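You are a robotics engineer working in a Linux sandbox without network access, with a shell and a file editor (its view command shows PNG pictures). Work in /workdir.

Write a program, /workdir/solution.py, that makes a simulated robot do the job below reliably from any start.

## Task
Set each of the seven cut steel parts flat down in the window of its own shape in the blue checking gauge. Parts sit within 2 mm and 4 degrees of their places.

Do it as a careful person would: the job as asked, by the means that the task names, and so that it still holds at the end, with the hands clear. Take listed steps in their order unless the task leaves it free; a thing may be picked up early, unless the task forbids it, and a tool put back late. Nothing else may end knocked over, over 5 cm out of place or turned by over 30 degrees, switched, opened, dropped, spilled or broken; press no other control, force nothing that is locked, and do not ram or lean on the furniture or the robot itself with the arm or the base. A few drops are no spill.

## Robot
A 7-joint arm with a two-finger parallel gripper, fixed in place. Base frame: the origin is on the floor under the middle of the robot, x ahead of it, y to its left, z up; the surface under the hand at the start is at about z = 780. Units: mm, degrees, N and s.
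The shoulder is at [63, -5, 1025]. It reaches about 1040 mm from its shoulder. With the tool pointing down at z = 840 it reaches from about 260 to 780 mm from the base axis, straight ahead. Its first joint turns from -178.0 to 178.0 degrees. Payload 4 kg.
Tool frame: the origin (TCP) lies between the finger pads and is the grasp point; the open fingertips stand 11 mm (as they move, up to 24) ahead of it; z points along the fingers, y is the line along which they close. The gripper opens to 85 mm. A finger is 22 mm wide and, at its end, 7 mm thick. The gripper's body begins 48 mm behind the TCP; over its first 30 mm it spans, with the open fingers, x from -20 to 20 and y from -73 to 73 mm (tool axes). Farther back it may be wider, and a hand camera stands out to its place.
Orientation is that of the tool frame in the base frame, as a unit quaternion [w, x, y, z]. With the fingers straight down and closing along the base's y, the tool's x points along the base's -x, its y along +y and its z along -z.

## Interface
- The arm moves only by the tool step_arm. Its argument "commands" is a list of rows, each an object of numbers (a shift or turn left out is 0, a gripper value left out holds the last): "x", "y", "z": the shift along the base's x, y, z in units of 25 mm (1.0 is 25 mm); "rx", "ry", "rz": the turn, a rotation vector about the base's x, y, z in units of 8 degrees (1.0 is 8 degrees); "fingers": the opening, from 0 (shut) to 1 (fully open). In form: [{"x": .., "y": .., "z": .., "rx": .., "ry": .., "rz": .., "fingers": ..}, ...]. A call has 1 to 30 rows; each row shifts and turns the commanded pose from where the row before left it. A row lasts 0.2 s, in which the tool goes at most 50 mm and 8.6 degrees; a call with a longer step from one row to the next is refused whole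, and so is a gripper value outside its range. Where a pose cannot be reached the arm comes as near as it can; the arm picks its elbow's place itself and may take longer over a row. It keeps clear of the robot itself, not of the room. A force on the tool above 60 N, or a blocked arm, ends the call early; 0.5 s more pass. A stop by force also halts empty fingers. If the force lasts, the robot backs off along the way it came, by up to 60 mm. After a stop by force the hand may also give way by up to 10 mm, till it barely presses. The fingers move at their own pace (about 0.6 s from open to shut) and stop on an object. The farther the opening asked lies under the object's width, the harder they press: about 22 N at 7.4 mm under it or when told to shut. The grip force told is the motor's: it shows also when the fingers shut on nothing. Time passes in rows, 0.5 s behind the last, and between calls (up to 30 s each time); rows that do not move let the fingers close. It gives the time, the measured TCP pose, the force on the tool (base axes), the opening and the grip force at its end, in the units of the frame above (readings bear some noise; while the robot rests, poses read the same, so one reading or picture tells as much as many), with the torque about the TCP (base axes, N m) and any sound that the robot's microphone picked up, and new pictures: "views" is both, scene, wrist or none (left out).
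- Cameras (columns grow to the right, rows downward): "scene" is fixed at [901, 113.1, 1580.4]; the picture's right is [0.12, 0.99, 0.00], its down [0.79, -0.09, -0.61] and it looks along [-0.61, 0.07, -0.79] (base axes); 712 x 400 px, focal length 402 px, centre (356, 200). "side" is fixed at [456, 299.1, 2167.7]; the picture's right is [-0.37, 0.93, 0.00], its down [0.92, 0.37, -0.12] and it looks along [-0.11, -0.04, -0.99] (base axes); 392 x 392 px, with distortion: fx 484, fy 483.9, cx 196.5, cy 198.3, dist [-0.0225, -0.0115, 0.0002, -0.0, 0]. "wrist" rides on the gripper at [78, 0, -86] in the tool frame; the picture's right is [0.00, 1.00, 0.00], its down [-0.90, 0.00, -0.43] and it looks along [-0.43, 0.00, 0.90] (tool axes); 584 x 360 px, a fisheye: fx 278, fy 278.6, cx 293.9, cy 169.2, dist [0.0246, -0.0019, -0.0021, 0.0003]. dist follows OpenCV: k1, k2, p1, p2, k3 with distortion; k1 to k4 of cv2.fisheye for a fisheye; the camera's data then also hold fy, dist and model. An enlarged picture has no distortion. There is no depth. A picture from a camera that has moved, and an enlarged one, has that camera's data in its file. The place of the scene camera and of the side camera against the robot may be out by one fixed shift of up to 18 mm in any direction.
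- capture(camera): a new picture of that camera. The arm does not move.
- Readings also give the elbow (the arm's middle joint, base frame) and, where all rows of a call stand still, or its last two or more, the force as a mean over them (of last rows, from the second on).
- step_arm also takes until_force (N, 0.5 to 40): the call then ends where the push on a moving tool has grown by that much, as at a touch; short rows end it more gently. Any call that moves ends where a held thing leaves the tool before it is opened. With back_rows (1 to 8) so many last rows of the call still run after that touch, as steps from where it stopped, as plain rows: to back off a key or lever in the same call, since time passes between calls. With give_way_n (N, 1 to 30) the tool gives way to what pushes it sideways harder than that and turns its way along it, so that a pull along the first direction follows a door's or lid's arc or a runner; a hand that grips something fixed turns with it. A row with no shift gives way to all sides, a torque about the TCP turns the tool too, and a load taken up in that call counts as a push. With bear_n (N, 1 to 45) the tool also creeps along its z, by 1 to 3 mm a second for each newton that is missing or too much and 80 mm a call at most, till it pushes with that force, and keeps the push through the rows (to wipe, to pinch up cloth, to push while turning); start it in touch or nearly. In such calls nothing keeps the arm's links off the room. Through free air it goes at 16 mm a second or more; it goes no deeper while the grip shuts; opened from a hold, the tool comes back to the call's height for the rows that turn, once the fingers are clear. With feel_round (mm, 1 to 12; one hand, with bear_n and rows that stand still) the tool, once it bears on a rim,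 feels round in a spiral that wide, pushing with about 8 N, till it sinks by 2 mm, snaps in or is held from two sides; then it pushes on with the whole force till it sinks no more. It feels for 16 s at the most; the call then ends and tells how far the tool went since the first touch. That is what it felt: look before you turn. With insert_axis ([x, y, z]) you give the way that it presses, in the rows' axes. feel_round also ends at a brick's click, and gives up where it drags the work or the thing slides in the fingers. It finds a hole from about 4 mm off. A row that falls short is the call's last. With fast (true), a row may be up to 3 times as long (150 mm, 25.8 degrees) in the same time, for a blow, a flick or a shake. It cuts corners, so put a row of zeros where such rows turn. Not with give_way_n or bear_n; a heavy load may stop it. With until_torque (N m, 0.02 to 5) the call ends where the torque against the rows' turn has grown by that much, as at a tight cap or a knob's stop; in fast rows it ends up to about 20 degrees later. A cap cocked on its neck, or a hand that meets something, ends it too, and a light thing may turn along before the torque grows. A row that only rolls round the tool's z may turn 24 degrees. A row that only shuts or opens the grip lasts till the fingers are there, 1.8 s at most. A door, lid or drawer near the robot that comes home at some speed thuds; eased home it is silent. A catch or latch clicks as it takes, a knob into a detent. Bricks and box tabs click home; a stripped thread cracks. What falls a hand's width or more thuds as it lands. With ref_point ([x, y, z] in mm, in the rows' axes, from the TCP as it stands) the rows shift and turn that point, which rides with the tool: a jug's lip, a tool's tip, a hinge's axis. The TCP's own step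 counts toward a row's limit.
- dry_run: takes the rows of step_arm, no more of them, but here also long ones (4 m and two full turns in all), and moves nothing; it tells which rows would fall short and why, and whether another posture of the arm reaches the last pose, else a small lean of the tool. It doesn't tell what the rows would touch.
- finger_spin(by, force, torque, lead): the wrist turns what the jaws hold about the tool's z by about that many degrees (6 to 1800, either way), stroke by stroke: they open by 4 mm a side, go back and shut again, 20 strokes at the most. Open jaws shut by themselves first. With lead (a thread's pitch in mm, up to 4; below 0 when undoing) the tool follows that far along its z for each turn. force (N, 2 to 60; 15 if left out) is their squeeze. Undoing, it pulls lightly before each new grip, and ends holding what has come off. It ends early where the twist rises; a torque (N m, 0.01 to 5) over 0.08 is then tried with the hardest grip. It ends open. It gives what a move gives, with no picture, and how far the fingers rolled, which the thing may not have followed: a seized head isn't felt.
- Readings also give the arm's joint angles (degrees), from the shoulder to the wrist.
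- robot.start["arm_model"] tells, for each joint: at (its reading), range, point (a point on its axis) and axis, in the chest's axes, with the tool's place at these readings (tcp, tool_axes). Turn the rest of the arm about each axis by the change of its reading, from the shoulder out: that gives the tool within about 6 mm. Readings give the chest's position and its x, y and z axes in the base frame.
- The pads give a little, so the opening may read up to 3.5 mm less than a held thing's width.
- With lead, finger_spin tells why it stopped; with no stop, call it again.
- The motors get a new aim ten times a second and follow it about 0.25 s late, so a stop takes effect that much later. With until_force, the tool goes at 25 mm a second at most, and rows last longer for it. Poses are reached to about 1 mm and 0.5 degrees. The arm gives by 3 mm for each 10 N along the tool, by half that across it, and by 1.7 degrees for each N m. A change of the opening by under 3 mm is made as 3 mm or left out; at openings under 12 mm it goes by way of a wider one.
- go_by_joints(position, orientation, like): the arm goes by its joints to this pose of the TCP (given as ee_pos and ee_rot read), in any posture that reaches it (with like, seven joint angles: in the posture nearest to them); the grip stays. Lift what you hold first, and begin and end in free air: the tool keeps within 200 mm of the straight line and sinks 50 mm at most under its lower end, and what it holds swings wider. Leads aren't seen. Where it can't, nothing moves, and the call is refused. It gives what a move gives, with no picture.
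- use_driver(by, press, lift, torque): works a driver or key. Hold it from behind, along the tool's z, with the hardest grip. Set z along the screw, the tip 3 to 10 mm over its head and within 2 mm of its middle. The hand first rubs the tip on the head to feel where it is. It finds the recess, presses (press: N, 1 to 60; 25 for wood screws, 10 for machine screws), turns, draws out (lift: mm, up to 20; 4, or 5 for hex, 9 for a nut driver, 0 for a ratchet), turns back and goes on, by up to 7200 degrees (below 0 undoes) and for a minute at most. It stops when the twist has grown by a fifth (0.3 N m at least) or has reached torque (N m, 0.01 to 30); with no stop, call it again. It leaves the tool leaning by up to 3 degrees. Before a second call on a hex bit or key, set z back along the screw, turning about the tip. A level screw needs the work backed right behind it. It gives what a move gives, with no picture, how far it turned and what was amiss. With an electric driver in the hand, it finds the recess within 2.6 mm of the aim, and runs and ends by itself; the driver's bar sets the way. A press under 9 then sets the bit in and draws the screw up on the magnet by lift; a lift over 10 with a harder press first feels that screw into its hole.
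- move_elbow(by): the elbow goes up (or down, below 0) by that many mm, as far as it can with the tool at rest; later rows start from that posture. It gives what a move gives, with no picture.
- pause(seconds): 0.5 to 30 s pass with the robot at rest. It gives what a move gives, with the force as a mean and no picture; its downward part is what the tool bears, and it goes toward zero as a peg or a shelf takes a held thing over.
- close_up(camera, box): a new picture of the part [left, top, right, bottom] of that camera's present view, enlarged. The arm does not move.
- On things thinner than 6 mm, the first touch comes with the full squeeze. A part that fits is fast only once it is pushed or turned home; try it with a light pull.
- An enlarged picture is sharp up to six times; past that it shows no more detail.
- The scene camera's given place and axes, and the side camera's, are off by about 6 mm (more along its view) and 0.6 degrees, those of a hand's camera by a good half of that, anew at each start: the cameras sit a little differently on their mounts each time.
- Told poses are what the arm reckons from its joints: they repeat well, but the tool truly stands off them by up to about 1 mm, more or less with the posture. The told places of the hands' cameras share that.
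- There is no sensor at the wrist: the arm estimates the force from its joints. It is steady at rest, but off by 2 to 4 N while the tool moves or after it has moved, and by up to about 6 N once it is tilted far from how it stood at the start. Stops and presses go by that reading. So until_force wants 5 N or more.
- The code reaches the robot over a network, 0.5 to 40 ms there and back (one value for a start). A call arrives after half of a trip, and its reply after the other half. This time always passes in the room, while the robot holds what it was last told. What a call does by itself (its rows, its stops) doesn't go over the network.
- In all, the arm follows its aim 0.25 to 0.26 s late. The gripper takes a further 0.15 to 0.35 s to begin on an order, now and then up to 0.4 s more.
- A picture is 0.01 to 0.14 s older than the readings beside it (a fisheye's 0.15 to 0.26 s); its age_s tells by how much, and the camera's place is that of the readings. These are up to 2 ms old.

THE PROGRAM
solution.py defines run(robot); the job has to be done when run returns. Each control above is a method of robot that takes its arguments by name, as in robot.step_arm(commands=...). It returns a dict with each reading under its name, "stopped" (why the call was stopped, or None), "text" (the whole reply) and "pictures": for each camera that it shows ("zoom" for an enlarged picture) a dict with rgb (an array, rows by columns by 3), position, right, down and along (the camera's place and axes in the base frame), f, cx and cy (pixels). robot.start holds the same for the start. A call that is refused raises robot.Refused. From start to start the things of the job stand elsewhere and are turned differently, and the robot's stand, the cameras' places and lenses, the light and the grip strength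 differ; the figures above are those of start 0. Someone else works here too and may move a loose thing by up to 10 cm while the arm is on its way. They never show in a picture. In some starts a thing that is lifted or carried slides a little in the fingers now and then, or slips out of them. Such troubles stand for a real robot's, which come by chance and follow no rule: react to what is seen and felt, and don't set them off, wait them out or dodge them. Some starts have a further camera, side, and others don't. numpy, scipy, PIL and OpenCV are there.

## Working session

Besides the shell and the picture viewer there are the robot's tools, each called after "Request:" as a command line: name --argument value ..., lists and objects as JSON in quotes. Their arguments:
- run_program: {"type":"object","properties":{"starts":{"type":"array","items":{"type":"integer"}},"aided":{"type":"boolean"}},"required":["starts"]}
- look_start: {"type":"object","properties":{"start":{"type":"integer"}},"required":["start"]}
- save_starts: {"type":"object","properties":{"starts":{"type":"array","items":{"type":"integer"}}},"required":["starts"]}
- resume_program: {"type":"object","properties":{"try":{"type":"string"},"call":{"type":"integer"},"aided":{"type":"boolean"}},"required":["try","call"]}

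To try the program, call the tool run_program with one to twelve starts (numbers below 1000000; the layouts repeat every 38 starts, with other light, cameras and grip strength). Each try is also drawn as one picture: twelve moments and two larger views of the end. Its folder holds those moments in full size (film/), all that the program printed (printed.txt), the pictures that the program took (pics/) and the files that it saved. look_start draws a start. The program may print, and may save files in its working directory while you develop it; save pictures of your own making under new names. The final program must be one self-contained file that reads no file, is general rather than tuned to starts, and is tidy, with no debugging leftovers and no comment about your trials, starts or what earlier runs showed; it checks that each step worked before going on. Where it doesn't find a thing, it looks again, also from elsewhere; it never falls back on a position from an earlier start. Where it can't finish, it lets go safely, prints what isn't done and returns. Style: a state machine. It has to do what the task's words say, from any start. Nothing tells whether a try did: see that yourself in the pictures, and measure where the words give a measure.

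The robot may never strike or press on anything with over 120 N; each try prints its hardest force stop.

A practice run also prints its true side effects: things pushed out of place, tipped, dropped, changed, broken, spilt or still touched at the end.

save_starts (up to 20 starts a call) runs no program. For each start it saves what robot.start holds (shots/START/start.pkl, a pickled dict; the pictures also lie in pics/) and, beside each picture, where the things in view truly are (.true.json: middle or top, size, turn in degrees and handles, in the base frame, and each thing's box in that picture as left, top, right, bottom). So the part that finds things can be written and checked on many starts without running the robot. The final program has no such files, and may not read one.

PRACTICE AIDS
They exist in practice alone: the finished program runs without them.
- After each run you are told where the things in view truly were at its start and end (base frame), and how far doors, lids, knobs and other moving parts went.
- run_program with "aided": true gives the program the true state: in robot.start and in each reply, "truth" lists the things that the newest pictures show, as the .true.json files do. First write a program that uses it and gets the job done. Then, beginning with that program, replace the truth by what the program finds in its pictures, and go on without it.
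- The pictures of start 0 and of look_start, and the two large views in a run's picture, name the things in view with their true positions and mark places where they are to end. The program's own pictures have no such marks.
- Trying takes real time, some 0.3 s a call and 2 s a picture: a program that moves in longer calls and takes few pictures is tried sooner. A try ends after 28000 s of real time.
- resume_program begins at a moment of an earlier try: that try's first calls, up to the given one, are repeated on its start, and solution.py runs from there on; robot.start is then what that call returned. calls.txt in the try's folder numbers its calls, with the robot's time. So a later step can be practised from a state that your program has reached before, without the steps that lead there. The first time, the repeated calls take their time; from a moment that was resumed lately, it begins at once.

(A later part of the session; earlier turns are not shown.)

```bash
cd /workdir && ls -la . src v runs && cat src/a_geometry.py
```

```text
.:
total 25544
drwxr-xr-x  8 agent agent     4096 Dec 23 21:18 .
drwxr-xr-x 22 root  root      4096 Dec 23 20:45 ..
-rw-r--r--  1 agent agent      440 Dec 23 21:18 X0.pkl
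-rw-r--r--  1 agent agent 26040128 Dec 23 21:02 blue.npy
-rw-r--r--  1 agent agent     2093 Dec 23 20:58 explore_common.py
-rw-r--r--  1 agent agent      228 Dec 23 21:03 he0.pkl
-rw-r--r--  1 agent agent      974 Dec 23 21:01 m1.py
-rw-r--r--  1 agent agent     3290 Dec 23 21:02 m2.py
-rw-r--r--  1 agent agent     1309 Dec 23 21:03 m3.py
-rw-r--r--  1 agent agent     1043 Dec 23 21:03 m4.py
-rw-r--r--  1 agent agent      636 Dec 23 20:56 mont.py
drwxr-xr-x  2 agent agent     4096 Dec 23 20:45 pics
-rw-r--r--  1 agent agent     1256 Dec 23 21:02 poses.pkl
drwxr-xr-x  6 agent agent     4096 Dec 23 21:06 runs
-rw-r--r--  1 agent agent      985 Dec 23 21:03 shapes0.py
-rw-r--r--  1 agent agent      730 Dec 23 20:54 sheet.py
drwxr-xr-x 40 agent agent     4096 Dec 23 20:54 shots
-rw-r--r--  1 agent agent      383 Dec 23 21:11 showtags.py
-rw-r--r--  1 agent agent     6506 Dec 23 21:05 solution.py
drwxr-xr-x  2 agent agent     4096 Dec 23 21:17 src
drwxr-xr-x  3 agent agent     4096 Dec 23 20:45 start0
-rw-r--r--  1 agent agent     2469 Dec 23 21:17 t1.py
drwxr-xr-x  2 agent agent     4096 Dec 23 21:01 v
-rw-r--r--  1 agent agent    17163 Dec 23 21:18 vis.py

runs:
total 24
drwxr-xr-x 6 agent agent 4096 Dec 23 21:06 .
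drwxr-xr-x 8 agent agent 4096 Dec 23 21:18 ..
drwxr-xr-x 3 agent agent 4096 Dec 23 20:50 002_start1
drwxr-xr-x 4 agent agent 4096 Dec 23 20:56 004_start0
drwxr-xr-x 4 agent agent 4096 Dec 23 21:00 005_start0
drwxr-xr-x 4 agent agent 4096 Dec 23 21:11 006_start0

src:
total 32
drwxr-xr-x 2 agent agent 4096 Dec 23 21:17 .
drwxr-xr-x 8 agent agent 4096 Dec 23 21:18 ..
-rw-r--r-- 1 agent agent 8449 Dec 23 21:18 a_geometry.py
-rw-r--r-- 1 agent agent 8714 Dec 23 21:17 b_vision.py

v:
total 28140
drwxr-xr-x 2 agent agent    4096 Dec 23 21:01 .
drwxr-xr-x 8 agent agent    4096 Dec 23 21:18 ..
-rw-r--r-- 1 agent agent 4816729 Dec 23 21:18 a.png
-rw-r--r-- 1 agent agent 3556755 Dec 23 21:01 b.png
-rw-r--r-- 1 agent agent 5863709 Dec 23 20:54 s0.png
-rw-r--r-- 1 agent agent 5649563 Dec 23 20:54 s1.png
-rw-r--r-- 1 agent agent 4158887 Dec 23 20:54 w0.png
-rw-r--r-- 1 agent agent 4749200 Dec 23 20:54 w2.png
"""Set seven cut steel parts into their windows in the blue checking gauge.

Units are mm, degrees and N. A pose is a 4x4 matrix, in the base frame unless said otherwise.
A part's frame lies in the middle of its upper face, the gauge's frame in the middle of its
blue face; z points out of these faces.
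"""
import itertools

import cv2
import numpy as np
from scipy.ndimage import gaussian_filter1d, maximum_filter, minimum_filter1d
from scipy.optimize import least_squares
from scipy.spatial.transform import Rotation

BENCH_Z = 780.0          # rough height of the bench; the gauge's face gives the exact one
BOARD_HEIGHT = 5.0       # the boards on which the parts lie
THICKNESS = 20.0         # of every part
CHAMFER = 0.8            # on every edge of the parts and of the gauge
GAUGE_SIZE = (300.0, 200.0)
GAUGE_HEIGHT = 19.0      # blue face above the bench
WINDOW_DEPTH = 6.0
WINDOW_MARGIN = 1.6      # a window's mouth is this much wider than its part, all round
PIN_HEIGHT = 5.0         # locating pins above the blue face


# ---------------------------------------------------------------- poses

def make_pose(rotation=None, position=(0.0, 0.0, 0.0)):
    pose = np.eye(4)
    if rotation is not None:
        pose[:3, :3] = rotation
    pose[:3, 3] = position
    return pose


def shift(x=0.0, y=0.0, z=0.0):
    return make_pose(position=(x, y, z))


def turn(x=0.0, y=0.0, z=0.0):
    """The pose of a rotation vector."""
    return make_pose(Rotation.from_rotvec((x, y, z), degrees=True).as_matrix())


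def inverse(pose):
    return make_pose(pose[:3, :3].T, -pose[:3, :3].T @ pose[:3, 3])


def apply(pose, points):
    return points @ pose[:3, :3].T + pose[:3, 3]


def rotation_vector(pose):
    return Rotation.from_matrix(pose[:3, :3]).as_rotvec(degrees=True)


def distance(a, b):
    return float(np.linalg.norm(a[:3, 3] - b[:3, 3]))


def angle_between(a, b):
    return float(np.linalg.norm(rotation_vector(inverse(a) @ b)))


def tilt_of(pose):
    """How far a pose's z axis is from the vertical."""
    return float(np.degrees(np.arccos(min(1.0, abs(pose[2, 2])))))


def yaw_of(pose):
    return float(np.degrees(np.arctan2(pose[1, 0], pose[0, 0])))


def wrap(angle):
    return (angle + 180.0) % 360.0 - 180.0


def unit(vectors):
    return vectors / np.linalg.norm(vectors, axis=-1, keepdims=True)


def at_height(points, z=0.0):
    """Plane points as points in space."""
    points = np.asarray(points, float)
    return np.concatenate([points, np.full(points.shape[:-1] + (1,), z)], axis=-1)


# ---------------------------------------------------------------- shapes

def arc(x, y, radius, start, end, sides):
    angles = np.radians(np.linspace(start, end, sides + 1))
    return [(x + radius * np.cos(a), y + radius * np.sin(a)) for a in angles]


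def edge_samples(polygon, offset, spacing):
    """Points along a polygon's edges, moved by offset to their right, and those normals."""
    normals = unit(np.roll(polygon, -1, axis=0) - polygon) @ np.array([[0, -1], [1, 0]])
    before = np.roll(normals, 1, axis=0)
    corners = polygon + offset * (normals + before) / (1 + np.sum(normals * before, 1))[:, None]
    points, directions = [], []
    for a, b, normal in zip(corners, np.roll(corners, -1, axis=0), normals):
        usable = np.linalg.norm(b - a) - 1.0
        count = max(1, round(usable / spacing))
        points += [a + unit(b - a) * (0.5 + usable * (k + 0.5) / count) for k in range(count)]
        directions += [normal] * count
    return at_height(points), at_height(directions)


class Shape:
    """The drawing of a part: outline (anticlockwise), holes, and the ways to grip it.

    A grip is (x, y, direction of closing, width). Grips are listed best first.
    """

    def __init__(self, outline, holes, grips, half_turn=False):
        self.outline = np.array(outline, float)
        self.holes = [np.array(arc(x, y, r, 360, 30, 11)) for x, y, r in holes]
        self.grips = grips
        self.symmetries = [turn(), turn(z=180)] if half_turn else [turn()]
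        self.corners = np.vstack([at_height(self.outline), at_height(self.outline, -THICKNESS)])
        rings = [edge_samples(ring, -CHAMFER, 1.5) for ring in [self.outline] + self.holes]
        self.face_edge = tuple(np.vstack(column) for column in zip(*rings))
        self.window_edge = edge_samples(self.outline, WINDOW_MARGIN, 1.5)
        grid = np.array(list(itertools.product(np.arange(-40, 41, 4.0), repeat=2)))
        depth = np.max([self.outside(grid)] + [-polygon_distance(h, grid) for h in self.holes], 0)
        self.face_inside = at_height(grid[depth < -3.5])

    def outside(self, points):
        return polygon_distance(self.outline, points)

    def clearance(self, pose, points):
        """How far points are from the part when it is at this pose."""
        local = apply(inverse(pose), points)
        return prism_distance(self.outside(local[:, :2]), local[:, 2], THICKNESS)

    def box(self, pose):
        return pose, self.corners.min(axis=0) - 1.0, self.corners.max(axis=0) + 1.0


def polygon_distance(polygon, points):
    """Distance of points from a polygon, below zero inside it."""
    contour = polygon.astype(np.float32)
    return -np.array([cv2.pointPolygonTest(contour, (x, y), True) for x, y in points.tolist()])


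def prism_distance(sideways, z, thickness):
    upright = np.maximum(z, -thickness - z)
    outside = np.hypot(np.maximum(sideways, 0.0), np.maximum(upright, 0.0))
    return outside + np.minimum(np.maximum(sideways, upright), 0.0)


SHAPES = {
    "lug": Shape(
        [(-23, -30.5), (23, -30.5)] + arc(0, 7.5, 23, 0, 180, 8),
        [(0, 7.5, 9)],
        [(0, -4, 0, 46), (0, 0, 90, 61)]),
    "gusset": Shape(
        [(-30, -16), (-16, -30), (28, -30), (30, -28), (30, -18), (-18, 30), (-28, 30), (-30, 28)],
        [],
        [(-8.5, -8.5, 45, 41)]),
    "angle": Shape(
        [(-23, -32), (-21, -34), (21, -34), (23, -32), (23, -14), (21, -12), (-1, -12), (-1, 32),
         (-3, 34), (-21, 34), (-23, 32)],
        [],
        [(-12, 2, 0, 22), (-10, 0, 90, 68), (0, -21, 0, 46)]),
    "tee": Shape(
        [(-11, -30), (-9, -32), (9, -32), (11, -30), (11, 10), (23, 10), (25, 12), (25, 30),
         (23, 32), (-23, 32), (-25, 30), (-25, 12), (-23, 10), (-11, 10)],
        [],
        [(0, -4, 0, 22), (0, 0, 90, 64), (0, 19, 0, 50)]),
    "flange": Shape(
        [(21, -9), (21, 9)] + arc(0, 27, 11, 24, 156, 6)
        + [(-21, 9), (-21, -9)] + arc(0, -27, 11, 204, 336, 6),
        [(0, 0, 13), (0, 27, 5), (0, -27, 5)],
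        [(0, 0, 0, 42)], half_turn=True),
    "link": Shape(
        [(-12, -6.8)] + arc(0, -20, 18, 157.5, 382.5, 10) + [(12, -6.8)]
        + arc(0, 26, 12, 0, 180, 8),
        [(0, -20, 8), (0, 26, 5)],
        [(0, 7, 0, 24)]),
    "fork": Shape(
        arc(0, -9, 23, 180, 360, 8) + [(23, 32), (9, 32), (9, -2), (-9, -2), (-9, 32), (-23, 32)],
        [],
        [(0, 1, 0, 46)]),
}
PLATE = np.array([(-1, -1), (1, -1), (1, 1), (-1, 1)]) * np.array(GAUGE_SIZE) / 2


# ---------------------------------------------------------------- the hand

FULL_OPENING = 85.0


def fingertip(opening):
    """How far the fingertips stand ahead of the TCP; they swing forward as they close."""
    return 11.0 + 0.93 * (np.sqrt(57.15 ** 2 - (opening / 2 - 4.9) ** 2) - 43.0)


def hand_boxes(tool, opening):
    """The gripper as boxes (pose, low corner, high corner): pads, their backs, links, body."""
    tip, gap = fingertip(opening), opening / 2
    boxes = [(tool, (-38, -45, -160), (38, 45, -52))]
    for side in (tool, tool @ turn(z=180)):
        boxes += [(side, (-11, gap, tip - 40), (11, gap + 7.5, tip)),
                  (side, (-9, gap + 7, tip - 45), (9, gap + 17, tip - 14)),
                  (side, (-19, gap + 2, tip - 60), (19, gap + 28, tip - 38)),
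                  (side, (-20, min(gap, 10), -60), (20, 73, tip - 56))]
    return boxes


def hidden(eye, points, boxes):
    """Which points lie behind one of the boxes, seen from eye."""
    result = np.zeros(len(points), bool)
    for pose, low, high in boxes:
        back = inverse(pose)
        origin = apply(back, eye)
        rays = apply(back, points) - origin
        rays[rays == 0] = 1e-9
        a, b = (np.array(low) - origin) / rays, (np.array(high) - origin) / rays
        enter, leave = np.minimum(a, b).max(axis=1), np.maximum(a, b).min(axis=1)
        result |= (enter < leave) & (enter < 1.0) & (leave > 0.0)
    return result
```

```bash
cd /workdir && cat src/b_vision.py && cat t1.py && cat explore_common.py && cat mont.py
```

```text
# ---------------------------------------------------------------- pictures

def told_camera(picture):
    axes = np.array([picture["right"], picture["down"], picture["along"]], float).T
    return make_pose(Rotation.from_matrix(axes).as_matrix(), picture["position"])


class View:
    """A picture without distortion, its camera's pose, and the things that block its sight."""

    def __init__(self, picture, camera, tool=None, opening=FULL_OPENING):
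        self.camera, self.tool = camera, tool
        self.blockers = [] if tool is None else hand_boxes(tool, opening)
        self.focal = float(picture["f"])
        self.centre = np.array([picture["cx"], picture["cy"]], float) - 0.5
        red, green, blue = np.moveaxis(np.asarray(picture["rgb"], np.float32), -1, 0)
        light = (red + green + blue) / 3
        self.colour = np.dstack([light, blue - red, green - (red + blue) / 2])
        self.blue = (blue - red) / (light + 15.0)
        self.size = np.array(light.shape[::-1])

    @property
    def eye(self):
        return self.camera[:3, 3]

    def project(self, points):
        local = apply(inverse(self.camera), points)
        return local[..., :2] / np.maximum(local[..., 2:], 1.0) * self.focal + self.centre

    def rays(self, pixels):
        return at_height((pixels - self.centre) / self.focal, 1.0) @ self.camera[:3, :3].T

    def on_level(self, pixels, z):
        """Where the pixels' rays meet the level z."""
        rays = self.rays(pixels)
        return self.eye + rays * (z - self.eye[2]) / np.minimum(rays[:, 2:], -1e-3)

    def pixel_size(self, point):
        """The width of a pixel at this point."""
        return max(float(apply(inverse(self.camera), point)[2]), 1.0) / self.focal

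    def sees(self, points, blockers=()):
        pixels = self.project(points)
        inside = np.all((pixels > 4) & (pixels < self.size - 5), axis=-1)
        return inside & ~hidden(self.eye, points, self.blockers + list(blockers))


def sample(image, pixels):
    flat = pixels.reshape(len(pixels), -1, 2).astype(np.float32)
    values = cv2.remap(image, flat, None, cv2.INTER_LINEAR, borderMode=cv2.BORDER_REPLICATE)
    return values.reshape(pixels.shape[:-1] + image.shape[2:])


def plane_grid(plane, half_x, half_y, step):
    xs, ys = np.arange(-half_x, half_x + 1e-6, step), np.arange(-half_y, half_y + 1e-6, step)
    return apply(plane, at_height(np.stack(np.meshgrid(xs, ys), axis=-1)))


# ---------------------------------------------------------------- fitting outlines to pictures

PROFILE_STEP = 0.5       # pixels
BLUE = 0.3               # least blueness of the gauge's face


def steel_edge(view, pixels):
    """Where each profile first leaves the even face of a part: (index, found)."""
    profiles = sample(view.colour, pixels).mean(axis=2)
    slope = np.linalg.norm(gaussian_filter1d(profiles, 1.5, axis=1, order=1, mode="nearest"),
                           axis=2) / PROFILE_STEP
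    noise = np.percentile(slope, 25)
    rise = slope - minimum_filter1d(slope, 9, axis=1, origin=4, mode="nearest")
    least = np.maximum(2.5 * noise + 0.3, 0.07 * slope.max(axis=1, keepdims=True))
    peak = np.zeros(slope.shape, bool)
    peak[:, 1:-1] = (slope[:, 1:-1] >= slope[:, :-2]) & (slope[:, 1:-1] > slope[:, 2:])
    peak &= rise > least
    index = np.maximum(np.argmax(peak, axis=1), 1)
    rows = np.arange(len(index))
    before, here, after = (slope[rows, index + k] for k in (-1, 0, 1))
    fraction = 0.5 * (before - after) / np.minimum(before - 2 * here + after, -1e-6)
    return index + np.clip(fraction, -0.5, 0.5), peak.any(axis=1)


def blue_edge(view, pixels):
    """Where each profile leaves the blue face of the gauge: (index, found)."""
    profiles = sample(view.colour[..., 1], pixels).mean(axis=2)
    ends = sample(view.blue, pixels[:, [0, -1]]).mean(axis=2)
    high, low = profiles[:, :3].mean(axis=1), np.sort(profiles, axis=1)[:, :4].mean(axis=1)
    middle = (high + low) / 2
    index = np.maximum(np.argmax(profiles < middle[:, None], axis=1), 1)
    rows = np.arange(len(index))
    before, here = profiles[rows, index - 1], profiles[rows, index]
    fraction = np.clip((before - middle) / np.maximum(before - here, 1e-6), 0.0, 1.0)
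    return index - 1 + fraction, (ends[:, 0] > BLUE) & (ends[:, 1] < 0.5 * ends[:, 0])


def measure_edge(view, pose, edge, finder, reach, blockers):
    """Look across a flat outline, from its material outward, for the edge in the picture.

    Gives, in the outline's frame, the visible points, for each the unit normal of the plane
    through the eye and the edge as seen, the point's distance from it, and whether it was found.
    """
    points, normals = edge
    world = apply(pose, points)
    outward = normals @ pose[:3, :3].T
    seen = view.sees(world - 1.5 * outward, blockers) & view.sees(world, blockers)
    if seen.sum() < 8 or (view.eye - pose[:3, 3]) @ pose[:3, 2] <= 0:
        return None
    points, world, outward = points[seen], world[seen], outward[seen]
    tangents = np.cross(pose[:3, 2], outward)
    pixels = view.project(world)
    along = unit(view.project(world + 0.5 * tangents) - pixels)
    across = np.stack([along[:, 1], -along[:, 0]], axis=1)
    across *= np.sign(np.sum(across * (view.project(world + 0.5 * outward) - pixels), 1))[:, None]
    scale = 1.0 / view.pixel_size(world.mean(axis=0))
    count = int(max(reach * scale, 4.0) / PROFILE_STEP)
    steps = np.arange(-count, count + 1) * PROFILE_STEP
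    sides = np.linspace(-1, 1, 5) * max(0.7 * scale, 1.5)
    grid = (pixels[:, None, None] + steps[:, None, None] * across[:, None, None]
            + sides[:, None] * along[:, None, None])
    index, found = finder(view, grid)
    rays = view.rays(pixels + ((index - count) * PROFILE_STEP)[:, None] * across)
    planes = unit(np.cross(rays, tangents))
    planes *= np.sign(np.sum(planes * outward, axis=1))[:, None]
    return points, planes @ pose[:3, :3], np.sum(planes * (view.eye - world), axis=1), found


class Fit:
    """A fitted pose, the share of the visible outline that bears it out, and how much is visible."""

    def __init__(self, pose, support=0.0, visible=0.0):
        self.pose, self.support, self.visible = pose, support, visible

    def good(self, support=0.7, visible=0.5):
        return self.support >= support and self.visible >= visible


def fit_outline(pose, views, edge, finder, spread, reaches, prior=None, blockers=()):
    """Move a pose until its outline lies on the edges in all views.

    spread tells how far it may be from the prior pose: about and along that pose's x, y, z.
    """
    prior = pose if prior is None else prior
    stiffness = np.diag(1.0 / np.concatenate([np.radians(spread[:3]), spread[3:]]) ** 2)
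    slack = 0.15 if len(views) == 1 else 0.25
    for reach in reaches:
        measured = [(view, measure_edge(view, pose, edge, finder, reach, blockers))
                    for view in views]
        measured = [(view, m) for view, m in measured if m is not None]
        if not measured:
            return Fit(pose)
        points, planes, gaps, found = (np.concatenate([m[k] for _, m in measured])
                                       for k in range(4))
        pixel = np.concatenate([np.full(len(m[0]), view.pixel_size(pose[:3, 3]))
                                for view, m in measured])
        accuracy = np.hypot(slack, 0.3 * pixel)
        jacobian = np.hstack([np.cross(points, planes), planes])
        away = inverse(prior) @ pose
        offset = np.concatenate([np.radians(rotation_vector(away)), away[:3, 3]])
        step = np.zeros(6)
        for width in np.geomspace(max(reach - 1.5, 0.1), max(0.15 * (reach - 1.5), 0.05), 6):
            errors = gaps - jacobian @ step
            weights = 0.3 * found / accuracy ** 2 / (1 + (errors / (accuracy + width)) ** 2) ** 2
            weighted = jacobian.T * weights
            step = np.linalg.solve(weighted @ jacobian + stiffness,
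                                   weighted @ gaps - stiffness @ offset)
        pose = pose @ shift(*step[3:]) @ turn(*np.degrees(step[:3]))
    errors = gaps - jacobian @ step
    on_edge = found & (np.abs(errors) < 2.2 * accuracy)
    on_chamfer = found & (errors > 0) & (errors < 1.5 * CHAMFER + accuracy)
    borne = np.where(on_edge, 1.0, 0.5 * on_chamfer)
    shares = np.split(borne, np.cumsum([len(m[0]) for _, m in measured])[:-1])
    support = min(share.mean() for share in shares)
    return Fit(pose, float(support), max(len(share) for share in shares) / len(edge[0]))


def fit_part(name, pose, views, spread, reaches=(3.5, 3.0, 2.5, 2.0, 2.0), prior=None):
    return fit_outline(pose, views, SHAPES[name].face_edge, steel_edge, spread, reaches, prior)


from vis import *
import pickle
from explore_common import q2R
from mont import mont
def mkview(d,X):
    tool=make_pose(q2R(d['ee_rot']),d['ee_pos']); tc=told_camera(d['pic'])
    tool[:3,:3]=tc[:3,:3]@M[:3,:3].T
    return View(d['pic'],tool@X,tool,d['width'])
st=pickle.load(open('shots/0/start.pkl','rb'))
M=inverse(make_pose(q2R(st['ee_rot']),st['ee_pos']))@told_camera(st['pictures']['wrist'])
def draw(v,name,pose,edge=None,finder=steel_edge,sc=1,blockers=()):
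    edge=edge or SHAPES[name].face_edge
    c=v.colour; L=c[...,0]; g=L+c[...,2]*2/3; rb=L-c[...,2]/3
    im=np.dstack([rb+c[...,1]/2,g,rb-c[...,1]/2]).clip(0,255).astype(np.uint8)
    im=cv2.resize(im,None,fx=sc,fy=sc,interpolation=cv2.INTER_CUBIC)
    m=measure_edge(v,pose,edge,finder,2.0,blockers)
    if m is not None:
      for p,e,f in zip(v.project(apply(pose,m[0])),m[2],m[3]):
        col=(255,0,0) if not f else (0,255,0) if abs(e)<0.15 else (0,255,255) if abs(e)<0.35 else (0,0,255) if e>0 else (255,0,255)
        cv2.circle(im,tuple(np.round(((p+0.5)*sc-0.5)*16).astype(int)),20,col,-1,cv2.LINE_AA,4)
    return im
if __name__=='__main__':
    D=pickle.load(open('runs/005_start0/out.pkl','rb'))
    P,N=edge_samples(PLATE,-CHAMFER,3)
    G=make_pose(turn(z=-45)[:3,:3],(406,294,799))
    obs=[]
    for d in D:
        if d['tag']=='gauge':
            v=mkview(d,M); f=fit_outline(G,[v],(P,N),blue_edge,[5]*3+[30]*3,[14,14,6,3,2,2]); obs.append((v.tool,inverse(v.camera)@f.pose)); print(f.support,f.visible)
    def un(x): return M@shift(*x[:3])@turn(*x[3:6]),shift(*x[6:9])@G@turn(z=x[9])
    def res(x):
        X,g=un(x); o=[]
        for t,c in obs:
            e=inverse(g)@t@X@c; o+=list(e[:3,3])+list(2*rotation_vector(e))
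        return np.array(o)
    r=least_squares(res,np.zeros(10)); X,G=un(r.x); print(r.x.round(2),G[:3,3],res(r.x).reshape(-1,6).round(2))
    pickle.dump((X,G),open('X0.pkl','wb'))
    ims=[]
    for n in SHAPES:
        ds=[d for d in D if d['tag']=='part_'+n]; t=[t for t in ds[0]['truth'] if t['name']=='cut '+n][0]
        p0=shift(*t['centre'][:2],805)@turn(z=t['yaw'])
        vs=[mkview(d,X) for d in ds]
        for vv in [vs]+[[v] for v in vs]:
            f=fit_part(n,p0,vv,[10,10,10,10,10,10]); e=inverse(p0)@f.pose
            print(n,len(vv),round(f.support,2),round(f.visible,2),e[:3,3].round(2),rotation_vector(e).round(2))
            if len(vv)==1 and vv[0] is not vs[1]: ims.append(draw(vv[0],n,f.pose))
    mont(ims[:12],'v/a.png',4)
import numpy as np, pickle, time, cv2
from scipy.spatial.transform import Rotation as Rot
def q2R(q): return Rot.from_quat([q[1],q[2],q[3],q[0]]).as_matrix()
def R2q(R):
    q=Rot.from_matrix(R).as_quat(); return [q[3],q[0],q[1],q[2]]
def Rax(ax,a): return Rot.from_euler(ax,a,degrees=True).as_matrix()
def down(a,pitch=0): return Rax('z',a)@np.diag([1.,-1,-1])@Rax('y',pitch)
CAM=np.array([78,0,-86.])
class Arm:
    def __init__(s,robot):
        s.robot=robot; st=robot.start; s.p=np.array(st['ee_pos']); s.R=q2R(st['ee_rot']); s.out=[]; s.last=st
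    def rows(s,p,R,step=40):
        d=np.array(p)-s.p; rv=Rot.from_matrix(R@s.R.T).as_rotvec(degrees=True)
        n=int(max(1,np.ceil(np.linalg.norm(d)/step),np.ceil(np.linalg.norm(rv)/8)))
        return [dict(x=d[0]/n/25,y=d[1]/n/25,z=d[2]/n/25,rx=rv[0]/n/8,ry=rv[1]/n/8,rz=rv[2]/n/8) for _ in range(n)]
    def move(s,p,R,step=40,settle=2,fingers=None,**kw):
        rows=s.rows(p,R,step)+[{} for _ in range(settle)]
        if fingers is not None: rows[0]['fingers']=fingers
        r=s.robot.step_arm(commands=rows,**kw)
        s.p=np.array(p,float);s.R=R; s.last=r
        e=np.array(r['ee_pos'])-s.p
        print('move',np.round(p,1),'err',e.round(1),'j',r['joint angles'],'F',r['wrist_force'],'w',r['width'],r['grasp_force'],r['stopped'])
        if np.linalg.norm(e)>3 or r['stopped']:
            print(r['text']); s.p=np.array(r['ee_pos']); s.R=q2R(r['ee_rot'])
        return r
    def home(s,p,R):
        az=np.degrees(np.arctan2(p[1],p[0]-60))
        r=s.robot.go_by_joints(position=list(map(float,p)),orientation=list(map(float,R2q(R))),like=[az,20,0,80,0,70,0])
        print(r['text']); s.p=np.array(p,float); s.R=R; s.last=r
    def zoom(s,tag,box):
        r=s.robot.close_up(camera='wrist',box=[float(b) for b in box])
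        z=r['pictures']['zoom']
        s.out.append(dict(tag=tag,pic=z,box=box,ee_pos=s.last['ee_pos'],ee_rot=s.last['ee_rot'],joints=s.last['joint angles'],width=s.last['width'],truth=r.get('truth'),keys=list(r.keys())))
        return z
    def save(s): pickle.dump(s.out,open('out.pkl','wb'))
import sys, cv2, numpy as np
def mont(files,out,cols=3,labels=True):
    ims=[cv2.imread(f) if isinstance(f,str) else f for f in files]
    h=max(i.shape[0] for i in ims); w=max(i.shape[1] for i in ims)
    rows=(len(ims)+cols-1)//cols
    S=np.zeros((rows*h,cols*w,3),np.uint8)
    for k,im in enumerate(ims):
        im=im.copy()
        if labels and isinstance(files[k],str): cv2.putText(im,files[k].split('/')[-1][:-4],(5,15),0,0.5,(0,255,255),1)
        S[(k//cols)*h:(k//cols)*h+im.shape[0],(k%cols)*w:(k%cols)*w+im.shape[1]]=im
    cv2.imwrite(out,S)
if __name__=='__main__':
    mont(sys.argv[3:],sys.argv[1],int(sys.argv[2]))
```

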